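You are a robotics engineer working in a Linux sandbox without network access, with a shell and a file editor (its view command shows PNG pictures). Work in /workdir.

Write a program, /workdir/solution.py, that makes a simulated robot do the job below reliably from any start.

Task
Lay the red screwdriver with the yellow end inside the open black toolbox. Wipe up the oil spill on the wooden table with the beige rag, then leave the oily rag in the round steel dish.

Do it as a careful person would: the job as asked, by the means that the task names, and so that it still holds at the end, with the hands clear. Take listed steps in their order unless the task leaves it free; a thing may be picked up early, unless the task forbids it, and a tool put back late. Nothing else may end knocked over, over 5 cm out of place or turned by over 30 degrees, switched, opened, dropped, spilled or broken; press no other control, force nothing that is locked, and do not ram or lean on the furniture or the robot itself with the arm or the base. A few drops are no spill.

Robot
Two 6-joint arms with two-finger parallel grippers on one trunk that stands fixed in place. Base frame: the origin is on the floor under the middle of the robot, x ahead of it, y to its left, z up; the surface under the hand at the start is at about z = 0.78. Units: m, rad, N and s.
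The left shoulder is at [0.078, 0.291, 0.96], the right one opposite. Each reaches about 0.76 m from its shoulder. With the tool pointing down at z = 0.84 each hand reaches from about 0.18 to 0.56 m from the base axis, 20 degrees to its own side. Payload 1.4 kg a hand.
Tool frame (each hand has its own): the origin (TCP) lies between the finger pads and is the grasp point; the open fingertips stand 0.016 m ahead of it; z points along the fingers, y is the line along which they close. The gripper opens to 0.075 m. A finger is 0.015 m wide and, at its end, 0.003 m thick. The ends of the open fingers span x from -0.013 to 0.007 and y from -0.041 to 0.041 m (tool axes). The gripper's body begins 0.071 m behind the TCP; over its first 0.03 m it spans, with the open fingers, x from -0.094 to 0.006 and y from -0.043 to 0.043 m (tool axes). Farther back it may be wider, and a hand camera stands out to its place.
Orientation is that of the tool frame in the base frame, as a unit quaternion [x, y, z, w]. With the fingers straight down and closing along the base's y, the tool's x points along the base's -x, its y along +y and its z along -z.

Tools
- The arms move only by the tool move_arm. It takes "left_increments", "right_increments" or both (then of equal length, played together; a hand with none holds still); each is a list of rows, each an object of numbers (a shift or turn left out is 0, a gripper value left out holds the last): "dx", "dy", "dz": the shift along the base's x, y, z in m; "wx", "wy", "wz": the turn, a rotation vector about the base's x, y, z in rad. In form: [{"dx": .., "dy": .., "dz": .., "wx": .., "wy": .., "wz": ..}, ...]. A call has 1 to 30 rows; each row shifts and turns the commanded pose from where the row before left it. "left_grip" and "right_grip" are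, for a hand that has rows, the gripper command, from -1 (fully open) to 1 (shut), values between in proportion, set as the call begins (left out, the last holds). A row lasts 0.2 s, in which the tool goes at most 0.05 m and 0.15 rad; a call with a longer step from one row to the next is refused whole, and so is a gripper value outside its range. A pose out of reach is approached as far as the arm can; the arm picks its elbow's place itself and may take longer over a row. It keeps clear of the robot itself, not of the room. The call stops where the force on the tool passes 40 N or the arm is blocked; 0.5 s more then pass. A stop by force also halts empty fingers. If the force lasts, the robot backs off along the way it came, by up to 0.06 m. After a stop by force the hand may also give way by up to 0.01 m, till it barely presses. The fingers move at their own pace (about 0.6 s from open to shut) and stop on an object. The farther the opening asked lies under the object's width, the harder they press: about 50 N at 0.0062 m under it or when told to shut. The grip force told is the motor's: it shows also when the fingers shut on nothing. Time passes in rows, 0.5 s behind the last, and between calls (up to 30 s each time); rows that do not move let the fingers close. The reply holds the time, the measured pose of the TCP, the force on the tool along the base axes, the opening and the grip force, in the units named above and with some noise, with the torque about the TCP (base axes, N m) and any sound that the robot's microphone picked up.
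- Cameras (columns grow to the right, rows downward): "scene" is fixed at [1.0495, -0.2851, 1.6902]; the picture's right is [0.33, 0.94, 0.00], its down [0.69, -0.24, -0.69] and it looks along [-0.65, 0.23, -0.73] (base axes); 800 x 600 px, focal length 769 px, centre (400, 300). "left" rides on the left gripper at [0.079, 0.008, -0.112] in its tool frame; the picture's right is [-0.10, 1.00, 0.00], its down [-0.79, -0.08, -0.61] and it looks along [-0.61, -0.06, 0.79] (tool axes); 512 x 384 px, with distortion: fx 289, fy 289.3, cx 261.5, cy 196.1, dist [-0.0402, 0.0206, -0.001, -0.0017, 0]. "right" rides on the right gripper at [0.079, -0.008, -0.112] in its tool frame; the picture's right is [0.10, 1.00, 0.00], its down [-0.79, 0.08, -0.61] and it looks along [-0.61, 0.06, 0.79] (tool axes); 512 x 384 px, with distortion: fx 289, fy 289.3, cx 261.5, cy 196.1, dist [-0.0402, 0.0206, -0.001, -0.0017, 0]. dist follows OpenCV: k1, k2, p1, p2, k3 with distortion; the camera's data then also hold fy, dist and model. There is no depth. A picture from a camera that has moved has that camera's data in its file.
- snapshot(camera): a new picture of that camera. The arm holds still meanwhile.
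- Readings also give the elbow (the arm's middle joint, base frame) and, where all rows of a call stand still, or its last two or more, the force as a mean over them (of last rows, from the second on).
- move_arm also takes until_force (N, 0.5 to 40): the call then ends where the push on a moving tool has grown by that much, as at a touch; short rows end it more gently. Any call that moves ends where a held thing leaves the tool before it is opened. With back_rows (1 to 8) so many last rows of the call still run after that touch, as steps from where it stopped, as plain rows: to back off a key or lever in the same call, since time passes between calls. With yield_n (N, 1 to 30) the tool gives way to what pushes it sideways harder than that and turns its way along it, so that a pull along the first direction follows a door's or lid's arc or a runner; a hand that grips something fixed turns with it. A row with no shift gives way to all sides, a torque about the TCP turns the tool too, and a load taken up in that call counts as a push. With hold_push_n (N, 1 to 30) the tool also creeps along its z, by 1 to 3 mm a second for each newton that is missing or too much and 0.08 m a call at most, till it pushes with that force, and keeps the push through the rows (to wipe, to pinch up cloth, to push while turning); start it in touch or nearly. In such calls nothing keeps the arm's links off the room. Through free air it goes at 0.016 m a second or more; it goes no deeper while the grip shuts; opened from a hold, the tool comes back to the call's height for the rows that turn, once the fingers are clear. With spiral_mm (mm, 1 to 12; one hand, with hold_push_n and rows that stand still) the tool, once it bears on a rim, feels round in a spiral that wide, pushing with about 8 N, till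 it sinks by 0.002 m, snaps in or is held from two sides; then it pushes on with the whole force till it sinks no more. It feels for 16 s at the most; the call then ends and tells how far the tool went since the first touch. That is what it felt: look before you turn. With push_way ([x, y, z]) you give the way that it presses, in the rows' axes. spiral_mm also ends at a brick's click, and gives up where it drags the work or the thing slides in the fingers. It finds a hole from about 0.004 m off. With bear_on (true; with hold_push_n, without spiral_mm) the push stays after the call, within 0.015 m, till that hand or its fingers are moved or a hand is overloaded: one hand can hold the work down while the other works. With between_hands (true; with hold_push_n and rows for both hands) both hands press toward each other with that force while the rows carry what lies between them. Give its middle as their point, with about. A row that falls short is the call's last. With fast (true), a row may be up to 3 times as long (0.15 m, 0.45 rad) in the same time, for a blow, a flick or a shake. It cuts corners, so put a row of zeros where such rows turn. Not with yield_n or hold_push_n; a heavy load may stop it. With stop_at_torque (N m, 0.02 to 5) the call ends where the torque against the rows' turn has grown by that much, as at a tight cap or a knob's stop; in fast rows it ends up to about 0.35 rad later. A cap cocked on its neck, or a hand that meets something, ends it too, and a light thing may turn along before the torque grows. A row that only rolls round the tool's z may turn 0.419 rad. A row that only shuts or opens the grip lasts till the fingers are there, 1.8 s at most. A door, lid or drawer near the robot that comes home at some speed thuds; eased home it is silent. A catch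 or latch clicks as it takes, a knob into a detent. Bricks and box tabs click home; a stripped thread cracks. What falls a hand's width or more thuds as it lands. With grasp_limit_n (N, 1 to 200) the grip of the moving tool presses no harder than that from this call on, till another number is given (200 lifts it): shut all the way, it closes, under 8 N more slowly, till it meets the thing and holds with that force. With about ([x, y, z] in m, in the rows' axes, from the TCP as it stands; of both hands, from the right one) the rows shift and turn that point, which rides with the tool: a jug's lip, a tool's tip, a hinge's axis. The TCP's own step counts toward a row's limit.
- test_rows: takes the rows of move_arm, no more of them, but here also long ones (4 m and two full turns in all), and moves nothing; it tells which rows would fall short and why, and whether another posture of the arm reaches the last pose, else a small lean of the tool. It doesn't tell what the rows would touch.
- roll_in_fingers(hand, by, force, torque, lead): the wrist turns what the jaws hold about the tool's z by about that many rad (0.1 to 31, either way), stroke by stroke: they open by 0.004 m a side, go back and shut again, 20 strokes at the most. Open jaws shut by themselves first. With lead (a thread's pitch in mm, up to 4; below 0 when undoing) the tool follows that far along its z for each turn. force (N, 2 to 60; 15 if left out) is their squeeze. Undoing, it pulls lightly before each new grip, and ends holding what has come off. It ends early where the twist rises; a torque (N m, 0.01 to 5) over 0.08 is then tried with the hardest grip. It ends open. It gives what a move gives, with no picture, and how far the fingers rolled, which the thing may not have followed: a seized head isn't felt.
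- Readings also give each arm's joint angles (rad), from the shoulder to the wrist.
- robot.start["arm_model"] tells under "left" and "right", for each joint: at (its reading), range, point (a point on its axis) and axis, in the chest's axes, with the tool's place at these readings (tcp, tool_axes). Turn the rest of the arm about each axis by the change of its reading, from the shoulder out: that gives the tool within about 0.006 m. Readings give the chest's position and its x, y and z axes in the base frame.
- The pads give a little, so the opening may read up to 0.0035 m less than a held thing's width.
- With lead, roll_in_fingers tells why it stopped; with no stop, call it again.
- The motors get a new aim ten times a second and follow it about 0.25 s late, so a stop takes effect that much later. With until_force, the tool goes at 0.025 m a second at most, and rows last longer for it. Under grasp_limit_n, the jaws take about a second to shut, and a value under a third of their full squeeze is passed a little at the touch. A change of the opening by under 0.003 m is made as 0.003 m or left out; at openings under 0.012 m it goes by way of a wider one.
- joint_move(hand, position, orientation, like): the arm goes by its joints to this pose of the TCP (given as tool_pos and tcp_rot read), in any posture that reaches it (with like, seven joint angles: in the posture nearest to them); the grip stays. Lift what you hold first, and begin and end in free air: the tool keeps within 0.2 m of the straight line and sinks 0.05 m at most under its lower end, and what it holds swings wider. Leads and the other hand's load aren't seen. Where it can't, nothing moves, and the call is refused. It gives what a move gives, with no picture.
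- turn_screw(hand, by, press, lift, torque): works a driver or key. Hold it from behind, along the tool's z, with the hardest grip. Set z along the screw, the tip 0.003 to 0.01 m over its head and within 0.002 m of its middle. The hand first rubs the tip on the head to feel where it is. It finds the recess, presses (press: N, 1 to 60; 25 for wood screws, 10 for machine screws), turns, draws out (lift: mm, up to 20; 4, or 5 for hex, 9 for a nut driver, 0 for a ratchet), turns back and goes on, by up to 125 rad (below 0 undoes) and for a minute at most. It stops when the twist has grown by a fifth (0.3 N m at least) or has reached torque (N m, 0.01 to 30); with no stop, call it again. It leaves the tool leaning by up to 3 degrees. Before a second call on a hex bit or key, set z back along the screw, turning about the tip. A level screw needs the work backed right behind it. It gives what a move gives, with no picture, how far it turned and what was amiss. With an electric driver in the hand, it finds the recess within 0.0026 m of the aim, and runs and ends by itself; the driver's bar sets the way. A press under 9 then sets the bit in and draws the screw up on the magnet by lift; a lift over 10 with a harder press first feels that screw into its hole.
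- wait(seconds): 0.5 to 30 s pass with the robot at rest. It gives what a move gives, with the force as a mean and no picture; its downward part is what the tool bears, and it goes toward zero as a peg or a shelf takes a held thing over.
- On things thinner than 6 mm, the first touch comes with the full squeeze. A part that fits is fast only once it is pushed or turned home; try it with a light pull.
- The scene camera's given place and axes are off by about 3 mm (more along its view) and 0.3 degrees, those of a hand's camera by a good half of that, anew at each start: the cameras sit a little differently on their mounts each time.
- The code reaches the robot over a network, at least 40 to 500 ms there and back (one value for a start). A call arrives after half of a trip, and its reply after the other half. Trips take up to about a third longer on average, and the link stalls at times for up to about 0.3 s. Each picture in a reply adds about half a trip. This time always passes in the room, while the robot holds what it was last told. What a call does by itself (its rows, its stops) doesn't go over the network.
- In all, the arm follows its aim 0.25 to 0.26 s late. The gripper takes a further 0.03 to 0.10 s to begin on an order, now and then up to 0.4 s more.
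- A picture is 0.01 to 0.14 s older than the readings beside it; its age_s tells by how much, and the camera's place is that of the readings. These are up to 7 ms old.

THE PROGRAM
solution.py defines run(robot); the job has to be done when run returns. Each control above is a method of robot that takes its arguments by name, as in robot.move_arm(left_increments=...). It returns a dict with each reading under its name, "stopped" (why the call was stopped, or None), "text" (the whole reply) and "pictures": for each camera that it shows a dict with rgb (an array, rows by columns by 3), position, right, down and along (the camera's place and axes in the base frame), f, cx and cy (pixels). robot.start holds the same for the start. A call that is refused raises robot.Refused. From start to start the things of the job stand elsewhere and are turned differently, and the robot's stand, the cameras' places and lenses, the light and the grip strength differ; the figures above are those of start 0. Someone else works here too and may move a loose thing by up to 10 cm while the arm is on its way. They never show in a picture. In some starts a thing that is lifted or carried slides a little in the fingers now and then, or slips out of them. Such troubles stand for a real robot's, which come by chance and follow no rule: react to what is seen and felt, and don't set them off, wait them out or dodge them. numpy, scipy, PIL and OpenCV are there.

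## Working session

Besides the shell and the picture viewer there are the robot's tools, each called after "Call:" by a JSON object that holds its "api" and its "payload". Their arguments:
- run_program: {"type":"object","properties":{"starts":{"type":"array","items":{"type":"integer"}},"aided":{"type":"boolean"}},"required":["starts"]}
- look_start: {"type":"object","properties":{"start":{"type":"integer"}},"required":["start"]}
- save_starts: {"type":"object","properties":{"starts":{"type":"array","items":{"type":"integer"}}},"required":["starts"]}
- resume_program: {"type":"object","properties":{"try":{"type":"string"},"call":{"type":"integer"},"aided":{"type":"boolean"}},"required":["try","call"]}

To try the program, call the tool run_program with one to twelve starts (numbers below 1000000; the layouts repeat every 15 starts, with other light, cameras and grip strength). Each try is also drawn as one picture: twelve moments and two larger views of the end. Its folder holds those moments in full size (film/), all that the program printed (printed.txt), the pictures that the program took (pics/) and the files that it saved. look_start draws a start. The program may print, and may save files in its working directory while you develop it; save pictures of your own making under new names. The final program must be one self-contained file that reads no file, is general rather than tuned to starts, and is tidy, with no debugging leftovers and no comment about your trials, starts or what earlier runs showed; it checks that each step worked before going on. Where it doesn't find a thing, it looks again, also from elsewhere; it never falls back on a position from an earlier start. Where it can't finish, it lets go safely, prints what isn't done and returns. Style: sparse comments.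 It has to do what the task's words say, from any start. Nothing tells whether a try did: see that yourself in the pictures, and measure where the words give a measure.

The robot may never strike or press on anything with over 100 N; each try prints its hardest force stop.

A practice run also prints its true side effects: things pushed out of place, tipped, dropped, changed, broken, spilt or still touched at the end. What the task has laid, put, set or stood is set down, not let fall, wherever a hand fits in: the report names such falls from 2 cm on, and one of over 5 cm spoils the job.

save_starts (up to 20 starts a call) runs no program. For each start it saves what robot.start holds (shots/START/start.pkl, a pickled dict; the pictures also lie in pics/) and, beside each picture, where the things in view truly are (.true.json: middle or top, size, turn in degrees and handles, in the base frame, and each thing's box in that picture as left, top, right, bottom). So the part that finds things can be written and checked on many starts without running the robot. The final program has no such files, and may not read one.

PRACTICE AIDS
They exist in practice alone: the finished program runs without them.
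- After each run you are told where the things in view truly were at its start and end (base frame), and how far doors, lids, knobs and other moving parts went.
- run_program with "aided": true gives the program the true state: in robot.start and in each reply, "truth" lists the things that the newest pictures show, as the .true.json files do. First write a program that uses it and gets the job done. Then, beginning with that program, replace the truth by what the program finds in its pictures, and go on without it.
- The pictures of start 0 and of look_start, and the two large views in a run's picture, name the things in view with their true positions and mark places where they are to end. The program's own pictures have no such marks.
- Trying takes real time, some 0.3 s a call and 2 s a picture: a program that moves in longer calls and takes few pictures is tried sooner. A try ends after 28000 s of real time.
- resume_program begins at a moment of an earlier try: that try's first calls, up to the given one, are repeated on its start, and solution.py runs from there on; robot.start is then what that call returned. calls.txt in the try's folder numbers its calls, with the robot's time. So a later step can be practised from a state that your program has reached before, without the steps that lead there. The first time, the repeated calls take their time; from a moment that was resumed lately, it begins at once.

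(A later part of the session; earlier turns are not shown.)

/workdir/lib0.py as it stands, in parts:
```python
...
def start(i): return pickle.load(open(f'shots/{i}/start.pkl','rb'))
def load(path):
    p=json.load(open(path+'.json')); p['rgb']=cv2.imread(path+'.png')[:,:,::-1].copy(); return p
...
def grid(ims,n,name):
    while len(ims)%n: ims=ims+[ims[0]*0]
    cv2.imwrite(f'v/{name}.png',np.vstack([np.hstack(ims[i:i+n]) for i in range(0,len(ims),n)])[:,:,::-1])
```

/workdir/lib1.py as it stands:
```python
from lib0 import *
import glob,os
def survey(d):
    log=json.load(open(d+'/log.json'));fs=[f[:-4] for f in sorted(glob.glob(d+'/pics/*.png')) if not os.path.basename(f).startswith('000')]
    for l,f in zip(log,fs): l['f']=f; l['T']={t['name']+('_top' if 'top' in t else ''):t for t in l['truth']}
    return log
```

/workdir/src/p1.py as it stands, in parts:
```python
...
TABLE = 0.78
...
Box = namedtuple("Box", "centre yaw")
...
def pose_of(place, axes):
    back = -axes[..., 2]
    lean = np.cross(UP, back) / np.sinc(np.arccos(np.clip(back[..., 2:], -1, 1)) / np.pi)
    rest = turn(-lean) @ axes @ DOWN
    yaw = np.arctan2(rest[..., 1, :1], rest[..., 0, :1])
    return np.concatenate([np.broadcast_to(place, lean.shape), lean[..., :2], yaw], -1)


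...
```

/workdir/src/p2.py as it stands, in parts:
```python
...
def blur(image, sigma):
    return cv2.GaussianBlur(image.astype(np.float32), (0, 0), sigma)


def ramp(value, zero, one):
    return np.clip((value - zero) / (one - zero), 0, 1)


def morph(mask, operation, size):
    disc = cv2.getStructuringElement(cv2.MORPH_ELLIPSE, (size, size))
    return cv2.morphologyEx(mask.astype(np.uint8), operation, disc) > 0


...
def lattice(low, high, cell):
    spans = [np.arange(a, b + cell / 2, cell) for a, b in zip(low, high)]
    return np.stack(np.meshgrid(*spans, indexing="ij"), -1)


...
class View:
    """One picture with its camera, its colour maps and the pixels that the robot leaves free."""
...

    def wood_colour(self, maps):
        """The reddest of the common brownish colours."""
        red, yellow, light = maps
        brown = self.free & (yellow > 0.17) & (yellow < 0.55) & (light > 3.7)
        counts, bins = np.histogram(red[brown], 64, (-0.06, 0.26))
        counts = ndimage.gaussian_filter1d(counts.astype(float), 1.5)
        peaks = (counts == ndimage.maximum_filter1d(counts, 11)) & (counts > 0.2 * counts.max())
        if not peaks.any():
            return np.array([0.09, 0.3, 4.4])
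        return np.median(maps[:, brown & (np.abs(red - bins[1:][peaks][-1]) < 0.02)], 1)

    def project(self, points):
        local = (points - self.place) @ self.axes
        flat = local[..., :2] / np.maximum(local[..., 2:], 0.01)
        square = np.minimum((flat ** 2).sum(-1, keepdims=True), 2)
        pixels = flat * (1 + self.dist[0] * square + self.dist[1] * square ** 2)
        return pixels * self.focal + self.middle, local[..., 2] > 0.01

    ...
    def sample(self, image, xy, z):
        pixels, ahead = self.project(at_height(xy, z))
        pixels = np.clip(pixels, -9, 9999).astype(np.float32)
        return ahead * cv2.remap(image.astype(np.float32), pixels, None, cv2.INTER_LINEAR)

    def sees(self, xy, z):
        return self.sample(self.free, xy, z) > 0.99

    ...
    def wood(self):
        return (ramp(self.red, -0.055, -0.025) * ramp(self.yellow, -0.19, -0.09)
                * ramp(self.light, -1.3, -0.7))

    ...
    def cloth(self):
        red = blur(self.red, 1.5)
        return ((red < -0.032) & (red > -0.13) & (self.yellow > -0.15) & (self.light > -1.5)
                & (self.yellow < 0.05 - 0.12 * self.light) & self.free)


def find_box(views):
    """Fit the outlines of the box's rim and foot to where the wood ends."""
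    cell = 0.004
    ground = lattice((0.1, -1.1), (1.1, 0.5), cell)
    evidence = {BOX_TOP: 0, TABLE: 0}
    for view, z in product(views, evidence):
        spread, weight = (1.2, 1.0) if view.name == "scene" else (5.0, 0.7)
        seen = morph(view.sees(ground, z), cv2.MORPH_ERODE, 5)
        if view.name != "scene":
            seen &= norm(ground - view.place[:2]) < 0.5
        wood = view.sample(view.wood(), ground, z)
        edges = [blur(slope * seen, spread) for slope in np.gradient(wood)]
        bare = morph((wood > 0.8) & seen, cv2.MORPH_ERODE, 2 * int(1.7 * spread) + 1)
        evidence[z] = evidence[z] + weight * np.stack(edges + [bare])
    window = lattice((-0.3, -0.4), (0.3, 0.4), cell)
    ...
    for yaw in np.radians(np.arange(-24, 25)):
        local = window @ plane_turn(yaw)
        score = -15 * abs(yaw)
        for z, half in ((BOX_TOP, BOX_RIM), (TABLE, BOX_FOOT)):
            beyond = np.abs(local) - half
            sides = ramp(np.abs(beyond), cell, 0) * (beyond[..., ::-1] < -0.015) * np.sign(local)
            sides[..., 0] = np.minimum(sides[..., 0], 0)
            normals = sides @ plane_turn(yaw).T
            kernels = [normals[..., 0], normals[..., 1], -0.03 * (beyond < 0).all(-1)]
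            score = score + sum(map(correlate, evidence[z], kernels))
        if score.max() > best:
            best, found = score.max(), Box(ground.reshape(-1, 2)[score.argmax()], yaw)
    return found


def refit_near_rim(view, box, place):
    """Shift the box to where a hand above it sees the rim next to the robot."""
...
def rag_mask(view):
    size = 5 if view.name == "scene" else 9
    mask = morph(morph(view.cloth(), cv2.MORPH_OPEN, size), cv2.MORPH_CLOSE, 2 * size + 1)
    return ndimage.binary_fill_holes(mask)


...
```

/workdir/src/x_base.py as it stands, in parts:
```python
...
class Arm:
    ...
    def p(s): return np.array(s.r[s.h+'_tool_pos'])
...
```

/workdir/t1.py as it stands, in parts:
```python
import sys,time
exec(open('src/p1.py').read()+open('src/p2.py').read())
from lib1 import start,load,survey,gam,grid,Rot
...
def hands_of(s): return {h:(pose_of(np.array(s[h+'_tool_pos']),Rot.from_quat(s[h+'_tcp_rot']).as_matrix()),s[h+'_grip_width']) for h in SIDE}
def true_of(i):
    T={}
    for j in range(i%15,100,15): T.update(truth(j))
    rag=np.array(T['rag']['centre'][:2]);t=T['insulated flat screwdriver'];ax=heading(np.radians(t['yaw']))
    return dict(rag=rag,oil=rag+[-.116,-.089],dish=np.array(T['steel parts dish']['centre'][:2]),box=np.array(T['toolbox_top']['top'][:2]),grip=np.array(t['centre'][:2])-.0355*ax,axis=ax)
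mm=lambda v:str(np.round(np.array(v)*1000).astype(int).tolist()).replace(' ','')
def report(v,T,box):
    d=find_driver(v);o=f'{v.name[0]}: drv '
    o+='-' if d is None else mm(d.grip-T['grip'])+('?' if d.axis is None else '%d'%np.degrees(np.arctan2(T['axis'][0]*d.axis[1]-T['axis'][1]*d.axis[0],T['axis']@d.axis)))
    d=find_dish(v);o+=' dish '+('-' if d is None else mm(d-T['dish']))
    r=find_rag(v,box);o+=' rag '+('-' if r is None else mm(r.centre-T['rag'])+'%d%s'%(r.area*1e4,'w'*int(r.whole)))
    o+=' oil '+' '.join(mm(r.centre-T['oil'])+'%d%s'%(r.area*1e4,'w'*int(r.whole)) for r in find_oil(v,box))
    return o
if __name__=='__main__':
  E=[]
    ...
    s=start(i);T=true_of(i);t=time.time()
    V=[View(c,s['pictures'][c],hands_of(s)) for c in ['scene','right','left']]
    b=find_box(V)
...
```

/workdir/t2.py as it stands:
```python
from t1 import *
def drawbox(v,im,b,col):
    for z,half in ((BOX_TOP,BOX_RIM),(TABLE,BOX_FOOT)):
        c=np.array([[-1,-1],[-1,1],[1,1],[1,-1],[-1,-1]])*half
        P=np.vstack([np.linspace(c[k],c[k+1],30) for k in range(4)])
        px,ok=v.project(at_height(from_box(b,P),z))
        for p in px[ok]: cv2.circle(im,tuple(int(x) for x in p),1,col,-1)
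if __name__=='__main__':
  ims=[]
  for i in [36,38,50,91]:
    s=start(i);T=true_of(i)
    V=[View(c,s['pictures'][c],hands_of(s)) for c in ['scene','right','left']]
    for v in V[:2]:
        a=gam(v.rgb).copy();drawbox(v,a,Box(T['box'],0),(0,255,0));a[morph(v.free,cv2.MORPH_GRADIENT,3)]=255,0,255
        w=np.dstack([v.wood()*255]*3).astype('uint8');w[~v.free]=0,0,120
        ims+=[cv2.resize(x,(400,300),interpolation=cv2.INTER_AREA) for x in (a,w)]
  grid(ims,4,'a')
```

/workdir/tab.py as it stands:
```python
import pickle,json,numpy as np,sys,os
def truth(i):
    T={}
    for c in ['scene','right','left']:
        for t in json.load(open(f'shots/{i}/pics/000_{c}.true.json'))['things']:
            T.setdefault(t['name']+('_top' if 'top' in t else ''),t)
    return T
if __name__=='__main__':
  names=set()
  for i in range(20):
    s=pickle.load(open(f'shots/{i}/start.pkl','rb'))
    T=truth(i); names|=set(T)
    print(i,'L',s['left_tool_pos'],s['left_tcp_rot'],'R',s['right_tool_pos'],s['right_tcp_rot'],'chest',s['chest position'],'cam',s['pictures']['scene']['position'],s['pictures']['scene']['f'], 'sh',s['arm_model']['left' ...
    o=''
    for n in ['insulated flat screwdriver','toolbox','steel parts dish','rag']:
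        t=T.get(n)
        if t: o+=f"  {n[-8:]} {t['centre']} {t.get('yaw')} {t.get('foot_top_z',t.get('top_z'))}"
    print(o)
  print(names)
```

```bash
cd /workdir && nproc && cat > t3.py <<'EOF'
from t1 import *
from multiprocessing import Pool
cv2.setNumThreads(1)
def one(i):
    s=start(i);T=true_of(i);t=time.time()
    v=View('scene',s['pictures']['scene'],hands_of(s))
    return f'{i} L{i%15} '+report(v,T,Box(T['box'],0))+' %.1f'%(time.time()-t)
if __name__=='__main__':
    with Pool(4) as p:
        for o in p.map(one,range(int(sys.argv[1]),int(sys.argv[2]))): print(o)
EOF
python3 t3.py 0 100
```

```text
2
0 L0 s: drv [-4,-6]22 dish [2,-3] rag [21,-3]326 oil [-6,4]52w 1.0
1 L1 s: drv [-67,-37]? dish [-10,4] rag [-6,1]248 oil [-7,5]50w 0.7
2 L2 s: drv [-5,-2]0 dish - rag [0,-1]244 oil [2,1]52w 1.0
3 L3 s: drv [-16,-34]? dish [-2,8] rag [-16,7]228w oil [-7,15]48 1.1
4 L4 s: drv [-16,58]? dish [-1,-4] rag [10,-9]284 oil [-5,-2]53w 0.9
5 L5 s: drv [9,-8]6 dish [-1,-6] rag [9,-9]311 oil [-7,14]29 0.9
6 L6 s: drv [-71,18]? dish [-3,-4] rag [20,-4]329w oil [-7,3]51w 1.1
7 L7 s: drv [-76,40]? dish [-4,-1] rag [0,-4]264 oil [-9,4]52w 1.1
8 L8 s: drv [-6,-10]-1 dish - rag [12,0]327w oil [-11,-2]52w 1.1
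9 L9 s: drv [-53,-30]? dish [-3,7] rag [16,7]314 oil [-8,13]53w 1.0
10 L10 s: drv [3,-17]-4 dish [4,-9] rag [11,-14]273 oil [-1,-6]51w 1.0
11 L11 s: drv [-15,-18]0 dish [-8,-3] rag [5,-6]290 oil [-12,1]53w 1.0
12 L12 s: drv [7,8]0 dish [4,-3] rag [17,-10]327 oil [-4,25]19 0.7
13 L13 s: drv [-3,-7]0 dish [-4,-2] rag [8,-6]285 oil [-7,2]53w 1.1
14 L14 s: drv [-42,25]? dish [11,-5] rag [28,-1]327w oil [4,1]50w 1.1
15 L0 s: drv [5,-12]7 dish [4,-11] rag [-20,-10]197w oil [-3,-1]46 0.8
16 L1 s: drv [-73,-42]? dish [-14,0] rag [-3,1]286 oil [-16,4]53w 1.0
17 L2 s: drv [-12,1]-1 dish [2,-2] rag [25,-2]333w oil [-2,4]53w 0.9
18 L3 s: drv [-12,-37]? dish [2,6] rag [6,-3]261 oil [-3,8]52w 0.9
19 L4 s: drv [-14,50]? dish [-3,4] rag [7,3]296 oil [-7,12]51 0.9
20 L5 s: drv [1,-14]-1 dish [5,0] rag [15,2]325w oil [0,1]52w 1.0
21 L6 s: drv [-60,15]? dish [7,-10] rag [24,-12]318w oil [-1,-4]50w 1.2
22 L7 s: drv [-47,23]? dish - rag [-5,-1]250 oil [-6,1]51w 0.8
23 L8 s: drv [-6,14]-1 dish - rag [-29,1]167w oil [-6,19]35 0.7
24 L9 s: drv [-45,-36]? dish [-7,-5] rag [-1,4]321w oil [-13,-1]51w 1.1
25 L10 s: drv [-14,-6]-2 dish [-8,1] rag [18,2]332w oil [-12,4]51w 1.0
26 L11 s: drv [-9,-30]9 dish [2,-11] rag [20,-5]325w oil [-3,-7]53w 1.0
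27 L12 s: drv [5,2]-1 dish [0,-9] rag [-36,-7]141 oil  0.8
28 L13 s: drv [2,-20]0 dish [2,-6] rag [12,3]319w oil [-3,-2]53w 0.7
29 L14 s: drv [-80,38]? dish [-9,1] rag [18,0]303 oil [-15,5]51w 0.9
30 L0 s: drv [-9,-19]0 dish [0,-5] rag [15,-4]322 oil [-6,-4]52w 1.1
31 L1 s: drv [-29,-27]? dish [4,-4] rag [0,-8]247 oil [0,-1]52w 0.8
32 L2 s: drv [-9,9]-7 dish [-2,0] rag [4,-9]259 oil [-6,2]52w 1.1
33 L3 s: drv [-6,-43]? dish [8,-8] rag [-17,-7]188 oil [1,-4]51 0.7
34 L4 s: drv [-2,36]? dish [9,-2] rag [27,-7]328w oil [3,2]52w 0.9
35 L5 s: drv [2,-4]2 dish [1,-2] rag [-4,-2]256 oil  1.1
36 L6 s: drv [11,-6]0 dish - rag [26,-11]324 oil  0.7
37 L7 s: drv [-35,23]? dish [-6,1] rag [-19,4]230w oil [-10,7]52w 0.8
38 L8 s: drv [-1,-5]-1 dish [-1,3] rag [6,10]323w oil [-7,7]53w 1.1
39 L9 s: drv [-34,-21]? dish [1,3] rag [6,-3]258 oil [-4,8]52w 1.0
40 L10 s: drv [-11,-20]-5 dish [-10,-11] rag [11,-3]329w oil [-13,-6]51w 0.8
41 L11 s: drv [-14,3]16 dish [-8,7] rag [-26,8]214w oil [-13,18]45 1.0
42 L12 s: drv [-2,1]-2 dish - rag [-4,1]257 oil [-8,6]51w 1.2
43 L13 s: drv [4,-9]0 dish [2,-2] rag [16,-5]300 oil [-2,1]52w 0.7
44 L14 s: drv [2,-9]0 dish [-1,-5] rag [8,-8]292 oil [-7,-1]52w 0.8
45 L0 s: drv [-4,-3]11 dish [-2,-1] rag [-32,0]158 oil  0.8
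46 L1 s: drv [-36,-23]? dish [-2,-2] rag [-12,-4]237w oil [-7,6]45 1.2
47 L2 s: drv [-8,0]-2 dish [8,-4] rag [35,-1]287 oil [-5,2]44w 1.1
48 L3 s: drv [-9,-75]? dish [8,-4] rag [24,-2]316 oil [3,-1]52w 0.9
49 L4 s: drv [-17,85]? dish [1,-6] rag [0,-7]277w oil [-5,10]37 1.0
50 L5 s: drv [-2,-13]-1 dish [5,2] rag [15,1]326w oil [1,2]53w 0.9
51 L6 s: drv [-63,11]? dish [-7,-4] rag [12,-1]322w oil [-12,-2]52w 0.7
52 L7 s: drv [-40,21]? dish [6,-3] rag [24,5]333w oil [-1,3]51w 1.1
53 L8 s: drv [-4,1]-11 dish [-1,3] rag [-1,-4]254 oil [-7,5]51w 0.9
54 L9 s: drv [-38,-31]? dish [3,1] rag [4,-5]257 oil [-2,5]52w 1.1
55 L10 s: drv [-4,-5]-1 dish [-8,-5] rag [-20,-2]222 oil [-11,-1]54w 0.7
56 L11 s: drv [-3,-13]0 dish [4,3] rag [14,11]320w oil [-2,7]52w 0.8
57 L12 s: drv [6,-2]-3 dish - rag [-3,-3]250 oil [-4,1]51w 0.9
58 L13 s: drv [1,-9]2 dish [4,-4] rag [22,0]328w oil [1,1]50w 1.1
59 L14 s: drv [-61,32]? dish [-3,-3] rag [-1,1]270 oil [-7,4]52w 1.1
60 L0 s: drv [3,-7]1 dish - rag [0,0]243 oil [1,3]52w 0.9
61 L1 s: drv [-45,-32]? dish [0,-6] rag [-27,-8]174w oil [-4,3]46 0.7
62 L2 s: drv [-16,-6]-2 dish [-2,-8] rag [16,-12]327 oil [-8,-4]52w 0.7
63 L3 s: drv [-13,-66]? dish [6,8] rag [13,13]237 oil [-1,12]53w 1.2
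64 L4 s: drv [6,-16]-4 dish [5,-2] rag [14,-6]284 oil [0,2]53w 1.0
65 L5 s: drv [-8,-13]0 dish [-5,0] rag [5,-3]298 oil [-11,2]53w 0.8
66 L6 s: drv [-44,9]? dish [1,-6] rag [-9,-3]234w oil [-4,-1]52w 0.8
67 L7 s: drv [11,5]1 dish [8,3] rag [9,-1]263 oil [-1,10]52w 0.9
68 L8 s: drv [0,0]0 dish [1,3] rag [2,-5]257 oil [-5,5]52w 0.8
69 L9 s: drv [-37,-35]? dish [7,-7] rag [-2,-5]233 oil [2,-1]53w 0.9
70 L10 s: drv [-1,-1]-3 dish [-10,1] rag [-5,1]249 oil [-6,5]51w 1.1
71 L11 s: drv [-3,-1]0 dish [-8,-3] rag [-6,8]271 oil  1.1
72 L12 s: drv [8,7]0 dish [2,-3] rag [17,-5]308 oil [-2,13]37 1.1
73 L13 s: drv [-8,-1]-1 dish [-8,4] rag [9,5]327w oil [-12,6]52w 1.1
74 L14 s: drv [-27,17]? dish [5,-3] rag [2,-4]266 oil [-5,27]18 0.8
75 L0 s: drv [2,-12]6 dish [2,-7] rag [-13,-4]225w oil [-5,-2]52 0.9
76 L1 s: drv [3,5]-1 dish [-2,4] rag [13,-1]297 oil [-5,9]50 0.8
77 L2 s: drv [29,0]? dish [0,2] rag [2,-4]267 oil [-8,5]52w 1.0
78 L3 s: drv [-16,-30]? dish [-4,4] rag [-26,0]196w oil [-8,6]52 0.9
79 L4 s: drv [-1,-9]-1 dish [3,0] rag [17,-3]319w oil [-4,1]53w 0.7
80 L5 s: drv [-2,-20]0 dish [-1,-2] rag [9,-2]318w oil [-5,8]38 0.9
81 L6 s: drv [-78,29]? dish - rag [0,-3]241 oil [0,3]50w 0.9
82 L7 s: drv [-58,43]? dish [6,-3] rag [37,2]276 oil [-20,7]19w 0.7
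83 L8 s: drv [-2,-7]-1 dish [-3,-1] rag [15,2]322w oil [-7,-1]53w 0.8
84 L9 s: drv [-31,-32]? dish [1,-7] rag [-8,-5]246w oil [-5,13]33 0.9
85 L10 s: drv [3,0]-4 dish [-2,3] rag [-4,2]242 oil [-3,6]50w 1.0
86 L11 s: drv [-1,-9]2 dish [4,3] rag [12,5]325w oil [-3,4]52w 0.5
87 L12 s: drv [7,-10]-3 dish - rag [21,-9]316 oil [-1,-5]50w 0.4
88 L13 s: drv [5,5]0 dish [-2,-12] rag [12,-17]325 oil [-9,17]21 0.3
89 L14 s: drv [-55,23]? dish [-3,-1] rag [17,4]329w oil [-6,3]51w 0.4
90 L0 s: drv [-12,-11]0 dish [-2,3] rag [14,5]325w oil [-7,4]51w 0.7
91 L1 s: drv [2,-3]0 dish [-2,-2] rag [-2,3]335w oil [-4,-1]51w 0.9
92 L2 s: drv [-12,5]-3 dish [-2,-2] rag [1,-3]252 oil [-2,2]51w 0.8
93 L3 s: drv [-19,-85]? dish [2,6] rag [-17,9]202 oil [-4,10]53w 0.3
94 L4 s: drv [-5,0]-3 dish [1,0] rag [13,-3]323w oil [-7,6]51w 0.4
95 L5 s: drv [9,0]0 dish [5,6] rag [11,2]283 oil [-1,8]51w 0.4
96 L6 s: drv [-45,11]? dish [-3,-2] rag [-24,3]197w oil [-8,3]53 0.4
97 L7 s: drv [0,2]0 dish [0,-1] rag [9,-1]298 oil [-8,5]51w 0.6
98 L8 s: drv [-7,15]0 dish - rag [13,-5]348w oil [-10,21]31 0.8
99 L9 s: drv [-45,-35]? dish [1,-5] rag [3,-7]259 oil [-5,1]51w 0.7
```

```bash
cd /workdir && cat > t4.py <<'EOF'
from t1 import *
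cv2.setNumThreads(2)
def views(i):
    for l in survey(f'runs/010_start{i}'):
        hands={h:(pose_of(np.array(a[0]),Rot.from_quat(a[1]).as_matrix()),a[2]) for h,a in l['arms'].items()}
        yield l,View(l['cam'],load(l['f']),hands),hands
if __name__=='__main__':
  for i in [20,22,27,28,36]:
    T=true_of(i);B=Box(T['box'],0);V=[]
    s=start(i);V0=[View(c,s['pictures'][c],hands_of(s)) for c in ['scene','right','left']]
    for l,v,hands in views(i):
        o=f"{i} {l['tag']} "+report(v,T,B)
        if l['tag'] in('park','along'):
            V.append(v);b=find_box(V0+V);o+=' BOX '+mm([*(b.centre-T['box']),b.yaw])
        if l['tag'].startswith('box'):
            b=refit_near_rim(v,B,hands['right'][0][:3]);o+=' RIM '+mm(b.centre-T['box'])
        print(o)
EOF
python3 t4.py
```

```text
20 park s: drv [1,-13]-1 dish [5,2] rag [15,2]325w oil [0,1]52w BOX [6,-2,0]
20 park r: drv [7,2]-2 dish - rag [60,86]196 oil  BOX [6,-2,0]
20 park l: drv - dish [-5,4] rag - oil  BOX [6,-2,-17]
20 along r: drv [8,-5]-3 dish - rag - oil  BOX [6,-2,-17]
20 sd r: drv [4,7]-2 dish - rag [38,99]217 oil 
20 box+ r: drv [12,1]-3 dish - rag - oil  RIM [3,0]
20 box0 r: drv - dish - rag - oil  RIM [4,0]
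20 box- r: drv [22,-1]-8 dish - rag - oil  RIM [7,0]
20 far l: drv - dish [1,-4] rag [-38,36]162 oil [-25,15]24
20 dish l: drv - dish [-5,0] rag - oil 
20 oil l: drv - dish - rag [-22,16]236 oil [-15,10]40
20 rag l: drv - dish - rag [1,-1]260 oil [14,-7]38
20 rag s: drv [0,-13]-2 dish - rag [2,33]179 oil [-9,19]24
22 park s: drv [-47,23]? dish - rag [-5,-2]249 oil [-5,2]51w BOX [-4,2,0]
22 park r: drv [28,18]-9 dish - rag - oil  BOX [-4,2,0]
22 park l: drv - dish [14,-1] rag [56,56]286 oil [11,-9]32 BOX [-4,2,0]
22 along r: drv [-24,31]? dish - rag - oil  BOX [-4,2,0]
22 sd r: drv [6,11]-2 dish - rag [31,107]89 oil [13,66]10
22 box+ r: drv [10,13]-2 dish - rag - oil  RIM [3,0]
22 box0 r: drv - dish - rag - oil  RIM [3,0]
22 box- r: drv - dish - rag - oil  RIM [3,0]
22 far l: drv - dish [12,-1] rag [59,56]279 oil [12,-10]33
22 dish l: drv - dish [12,-1] rag [54,56]280 oil [12,-9]32
22 oil l: drv - dish [10,-1] rag [40,55]259 oil [4,-8]28
22 rag l: drv - dish - rag [58,-23]456 oil [19,7]45
22 rag s: drv [-47,23]? dish - rag [-5,-2]250 oil [-5,1]51w
27 park s: drv [5,2]0 dish [0,-9] rag [-36,-7]140 oil  BOX [0,-6,0]
27 park r: drv - dish - rag - oil  BOX [0,-6,0]
27 park l: drv - dish [10,1] rag [19,56]263 oil [5,7]28 BOX [0,-6,0]
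27 along r: drv [-50,-56]? dish - rag - oil  BOX [0,-6,0]
27 sd r: drv [-6,-8]5 dish [-14,-17] rag - oil 
27 box+ r: drv [-33,52]7 dish - rag - oil  RIM [-2,0]
27 box0 r: drv - dish - rag - oil  RIM [-4,0]
27 box- r: drv - dish - rag - oil  RIM [-3,0]
27 far l: drv - dish [10,1] rag [17,56]262 oil [4,2]34
27 dish l: drv - dish [10,1] rag [17,56]261 oil [4,2]34
27 oil l: drv - dish [10,1] rag [18,56]263 oil [4,2]34
27 rag l: drv - dish - rag [16,-11]353 oil [7,15]42
27 rag s: drv [4,3]0 dish [0,-9] rag [-36,-7]140 oil 
28 park s: drv [2,-20]0 dish [2,-6] rag [12,3]318w oil [-2,-2]55w BOX [-2,-12,0]
28 park r: drv [-3,13]1 dish - rag [-79,21]105 oil [-35,13]24 BOX [-2,-12,0]
28 park l: drv [8,7]15 dish - rag - oil  BOX [-2,-12,0]
28 along r: drv [-2,14]0 dish - rag - oil  BOX [-2,-12,0]
28 sd r: drv [2,9]0 dish - rag [-79,24]70 oil [-28,16]26
28 box+ r: drv [-3,9]1 dish - rag - oil  RIM [0,0]
28 box0 r: drv - dish - rag - oil  RIM [0,0]
28 box- r: drv - dish - rag - oil  RIM [2,0]
28 far l: drv - dish [-2,6] rag - oil 
28 dish l: drv - dish [-2,4] rag - oil 
28 oil l: drv - dish - rag [8,7]337 oil [0,3]58w
28 rag l: drv - dish - rag [17,7]293 oil 
28 rag s: drv - dish [2,-6] rag [18,13]276 oil [-6,13]32
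36 park s: drv [11,-6]0 dish - rag [48,-10]248 oil  BOX [26,-8,0]
36 park r: drv [20,17]-1 dish - rag [34,119]142 oil [43,75]34 BOX [26,-8,0]
36 park l: drv - dish [-9,0] rag [-235,-126]722 oil  BOX [26,-8,0]
36 along r: drv [19,16]-2 dish - rag [187,137]113 oil  BOX [26,-8,0]
36 sd r: drv [12,20]-1 dish - rag - oil 
36 box+ r: drv [-18,17]? dish - rag - oil  RIM [4,0]
36 box0 r: drv - dish - rag - oil  RIM [6,0]
36 box- r: drv - dish - rag - oil  RIM [6,0]
36 far l: drv - dish - rag [-69,-31]55 oil [-9,7]49w
36 dish l: drv - dish [-9,2] rag - oil [-30,-11]11
36 oil l: drv - dish - rag [-16,-8]227 oil [-12,5]51
36 rag l: drv - dish - rag [-8,2]242 oil [-1,-3]43
36 rag s: drv [11,-6]0 dish - rag [52,-16]232 oil 
```

```bash
cd /workdir && cat > t5.py <<'EOF'
from t4 import *
from t2 import drawbox
def panel(v,B,B2=None,size=(512,384)):
    a=gam(v.rgb).copy();drawbox(v,a,B,(0,255,0))
    if B2 is not None: drawbox(v,a,B2,(255,0,0))
    a[morph(v.free,cv2.MORPH_GRADIENT,3)]=255,0,255
    w=np.dstack([v.wood()*255]*3).astype('uint8');w[~v.free]=0,0,120
    w[rag_mask(v)]=0,200,0
    return [cv2.resize(x,size,interpolation=cv2.INTER_AREA) for x in (a,w)]
if __name__=='__main__':
  i=36;T=true_of(i);B=Box(T['box'],0);ims=[]
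  for l,v,h in list(views(i))[:4]:
    ims+=panel(v,B,Box(T['box']+[.026,-.008],0),(768,576))
  grid(ims[:2]+ims[4:8],2,'a')
EOF
python3 t5.py
```

```text
(no output)
```

View /workdir/v/a.png

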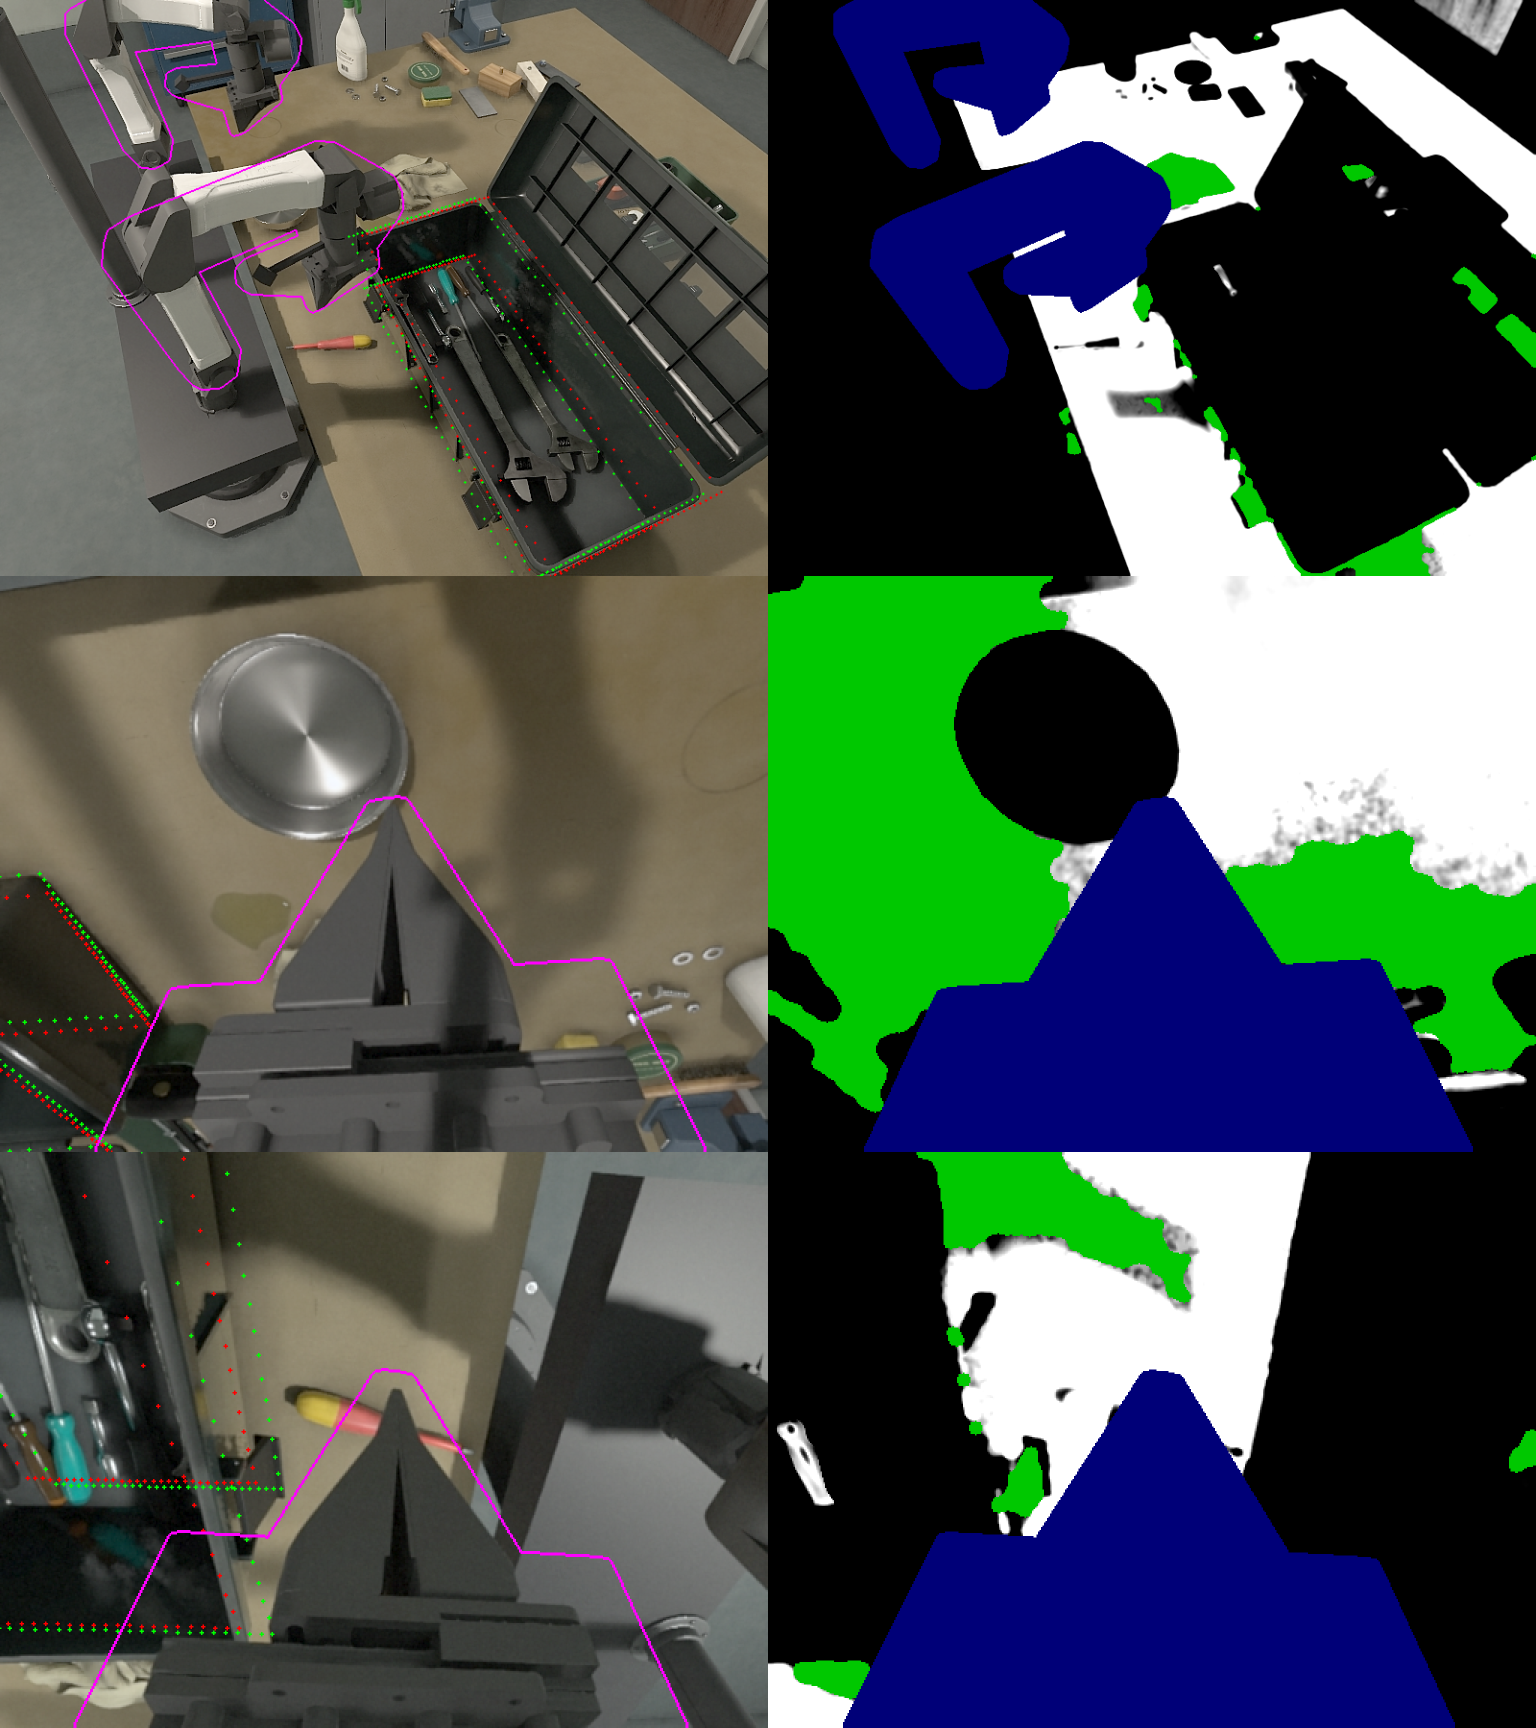

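```bash
cd /workdir && cat > t6.py <<'EOF'
from t4 import *
def cm(a,lo,hi): return cv2.applyColorMap((ramp(a,lo,hi)*255).astype('uint8'),cv2.COLORMAP_JET)[:,:,::-1]
def maps(v,size=(384,288)):
    return [cv2.resize(x,size,interpolation=cv2.INTER_AREA) for x in (gam(v.rgb),cm(blur(v.red,1.5),-.12,.04),cm(v.yellow,-.2,.25),cm(blur(v.red,1.5)+0.5*v.yellow,-.2,.1))]
if __name__=='__main__':
  ims=[]
  for i,tags in [(36,['park','rag','far']),(22,['rag']),(28,['rag']),(20,['rag'])]:
    for l,v,h in views(i):
        if l['tag'] in tags and v.name=='left': ims+=maps(v)
  grid(ims,4,'a')
EOF
python3 t6.py
```

```text
(no output)
```

View /workdir/v/a.png

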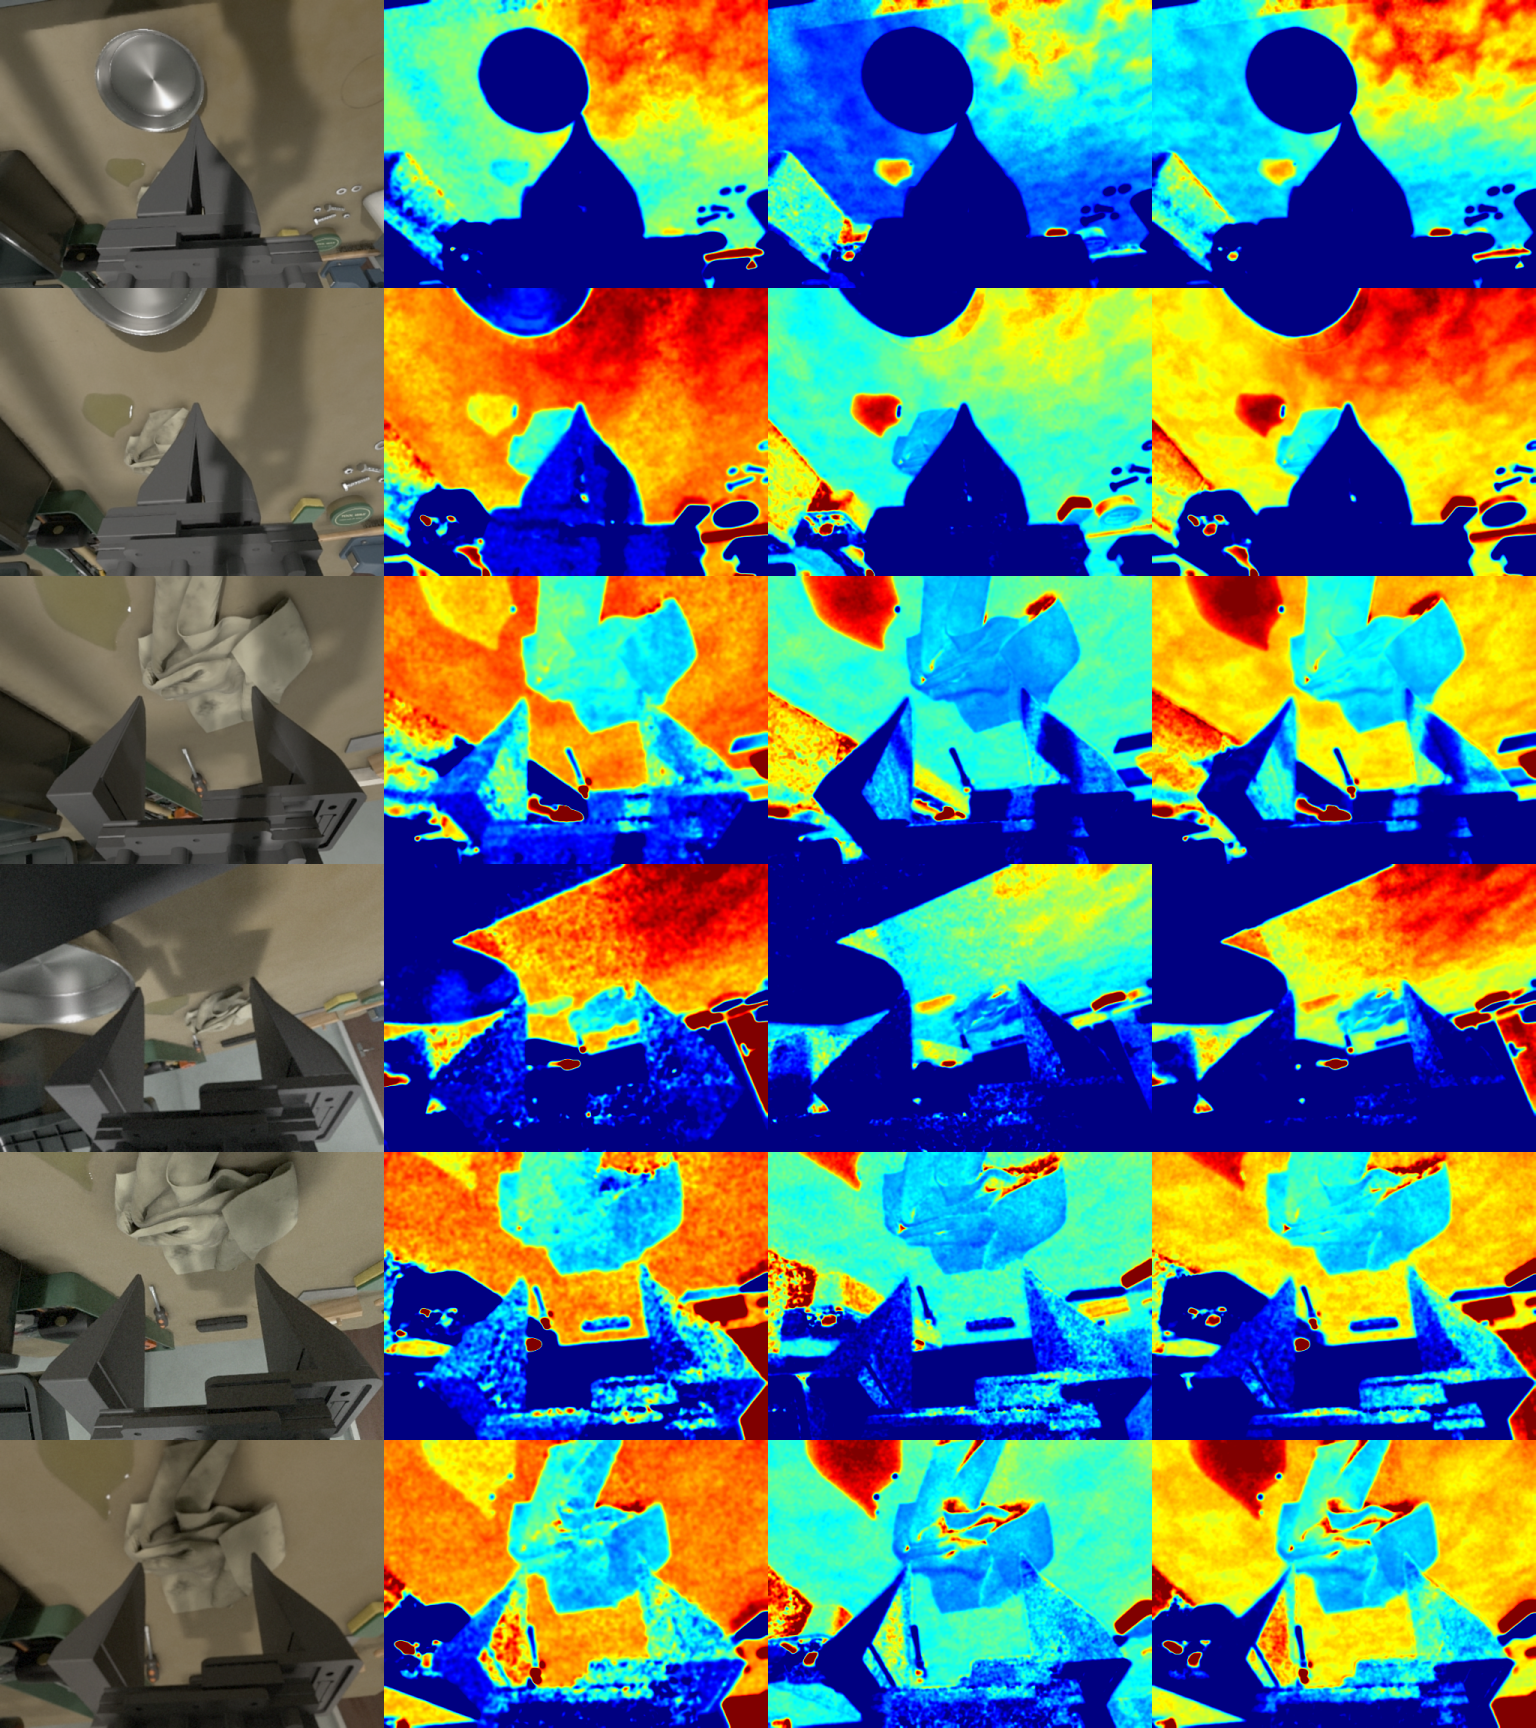

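```bash
cd /workdir && python3 - <<'EOF'
s=open('src/p2.py').read()
old=s[s.index('    def wood_colour'):s.index('    def project')]
new='''    def wood_colour(self, maps):
        """The reddest of the brownish colours that cover much of the table."""
        ground = lattice((0.17, -0.5), (0.85, 0.45), 0.005)
        colours = np.stack([self.sample(layer, ground, TABLE) for layer in maps])
        red, yellow, light = colours
        brown = self.sees(ground, TABLE) & (yellow > 0.17) & (yellow < 0.55) & (light > 3.7)
        counts, bins = np.histogram(red[brown], 64, (-0.06, 0.26))
        counts = ndimage.gaussian_filter1d(counts.astype(float), 1.5)
        peaks = (counts == ndimage.maximum_filter1d(counts, 11)) & (counts > 0.25 * counts.max())
        if not peaks.any():
            return np.array([0.09, 0.3, 4.4])
        return np.median(colours[:, brown & (np.abs(red - bins[1:][peaks][-1]) < 0.02)], 1)

'''
s=s.replace(old,new)
s=s.replace('''                & (self.yellow < 0.05 - 0.12 * self.light) & self.free)''','''                & (self.yellow < 0.05 - 0.12 * self.light) & (red < 0.4 * self.yellow - 0.012)
                & self.free)''')
s=s.replace("-0.03 * (beyond < 0).all(-1)]","-0.03 * (z > TABLE) * (beyond < 0).all(-1)]")
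s=s.replace("else (5.0, 0.7)","else (4.0, 1.5)")
open('src/p2.py','w').write(s)
EOF
(python3 t1.py > t1.out &) ; python3 t4.py; sleep 100; cat t1.out
```

```text
20 park s: drv [1,-13]-1 dish [5,2] rag [15,2]325w oil [0,1]52w BOX [2,-2,0]
20 park r: drv [7,2]-2 dish - rag [59,85]193 oil  BOX [6,-2,0]
20 park l: drv - dish [-5,4] rag - oil  BOX [6,-2,-17]
20 along r: drv [8,-5]-3 dish - rag - oil  BOX [6,-2,-17]
20 sd r: drv [4,7]-2 dish - rag [37,98]213 oil 
20 box+ r: drv [12,1]-3 dish - rag - oil  RIM [3,0]
20 box0 r: drv - dish - rag - oil  RIM [4,0]
20 box- r: drv [22,-1]-9 dish - rag - oil  RIM [7,0]
20 far l: drv - dish [1,-4] rag [-38,36]161 oil [-25,15]24
20 dish l: drv - dish [-5,0] rag - oil 
20 oil l: drv - dish - rag [-22,16]234 oil [-15,10]40
20 rag l: drv - dish - rag [1,-1]258 oil [14,-7]38
20 rag s: drv [0,-13]-2 dish - rag [2,33]180 oil [-9,19]24
22 park s: drv [-47,23]? dish - rag [-4,-2]248 oil [-6,1]52w BOX [-4,2,0]
22 park r: drv [28,18]-7 dish - rag - oil  BOX [-4,2,0]
22 park l: drv - dish [12,-1] rag [52,54]264 oil [11,-9]32 BOX [-4,2,0]
22 along r: drv [-24,31]? dish - rag - oil  BOX [-4,2,0]
22 sd r: drv [6,11]-2 dish - rag [24,99]72 oil [13,66]10
22 box+ r: drv [10,12]-2 dish - rag - oil  RIM [3,0]
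22 box0 r: drv - dish - rag - oil  RIM [3,0]
22 box- r: drv - dish - rag - oil  RIM [3,0]
22 far l: drv - dish [12,-1] rag [53,54]248 oil [12,-10]33
22 dish l: drv - dish [12,-1] rag [45,55]248 oil [12,-9]32
22 oil l: drv - dish [8,-1] rag [33,55]233 oil [4,-8]28
22 rag l: drv - dish - rag [50,-21]414 oil [19,7]45
22 rag s: drv [-47,23]? dish - rag [-4,-2]247 oil [-5,1]52w
27 park s: drv [5,2]0 dish [0,-9] rag [-36,-10]131 oil  BOX [0,-6,0]
27 park r: drv - dish - rag - oil  BOX [0,-6,0]
27 park l: drv - dish [10,1] rag [16,54]243 oil [4,2]35 BOX [0,-6,0]
27 along r: drv [-50,-56]? dish - rag - oil  BOX [0,-6,0]
27 sd r: drv [-5,-8]5 dish [-14,-17] rag - oil 
27 box+ r: drv [-33,52]7 dish - rag - oil  RIM [-2,0]
27 box0 r: drv - dish - rag - oil  RIM [0,0]
27 box- r: drv - dish - rag - oil  RIM [-3,0]
27 far l: drv - dish [10,1] rag [11,55]243 oil [4,2]34
27 dish l: drv - dish [10,1] rag [10,55]241 oil [4,2]34
27 oil l: drv - dish [10,1] rag [10,54]241 oil [4,2]34
27 rag l: drv - dish - rag [9,-9]320 oil [7,15]43
27 rag s: drv [4,3]0 dish [0,-9] rag [-36,-10]131 oil 
28 park s: drv [2,-20]0 dish [2,-6] rag [12,3]317w oil [-2,-2]55w BOX [-2,-8,0]
28 park r: drv [-3,13]1 dish - rag [-80,20]107 oil [-35,13]24 BOX [-2,-8,0]
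28 park l: drv [8,7]15 dish - rag - oil  BOX [-2,-8,0]
28 along r: drv [-2,14]0 dish - rag - oil  BOX [-2,-8,0]
28 sd r: drv [2,9]0 dish - rag [-80,23]70 oil [-28,16]26
28 box+ r: drv [-3,9]1 dish - rag - oil  RIM [0,0]
28 box0 r: drv - dish - rag - oil  RIM [21,0]
28 box- r: drv - dish - rag - oil  RIM [2,0]
28 far l: drv - dish [-2,6] rag - oil 
28 dish l: drv - dish [-2,4] rag - oil 
28 oil l: drv - dish - rag [8,7]336 oil [0,3]58w
28 rag l: drv - dish - rag [17,7]292 oil 
28 rag s: drv - dish [2,-6] rag [18,13]275 oil [-6,13]32
36 park s: drv [11,-6]0 dish - rag [49,-9]247 oil  BOX [2,-8,0]
36 park r: drv [20,17]-1 dish - rag [35,120]141 oil [43,75]34 BOX [2,-8,0]
36 park l: drv - dish [-7,2] rag - oil [-16,13]48w BOX [2,-8,0]
36 along r: drv [19,16]-3 dish - rag [187,136]115 oil  BOX [-2,-8,0]
36 sd r: drv [12,20]-1 dish - rag - oil 
36 box+ r: drv [-18,17]? dish - rag - oil  RIM [4,0]
36 box0 r: drv - dish - rag - oil  RIM [6,0]
36 box- r: drv - dish - rag - oil  RIM [6,0]
36 far l: drv - dish - rag [-70,-29]52 oil [-9,7]49w
36 dish l: drv - dish [-9,2] rag - oil [-30,-11]11
36 oil l: drv - dish - rag [-17,-8]226 oil [-12,5]51
36 rag l: drv - dish - rag [-8,3]239 oil [-1,-3]43
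36 rag s: drv [11,-6]0 dish - rag [53,-16]233 oil 
```

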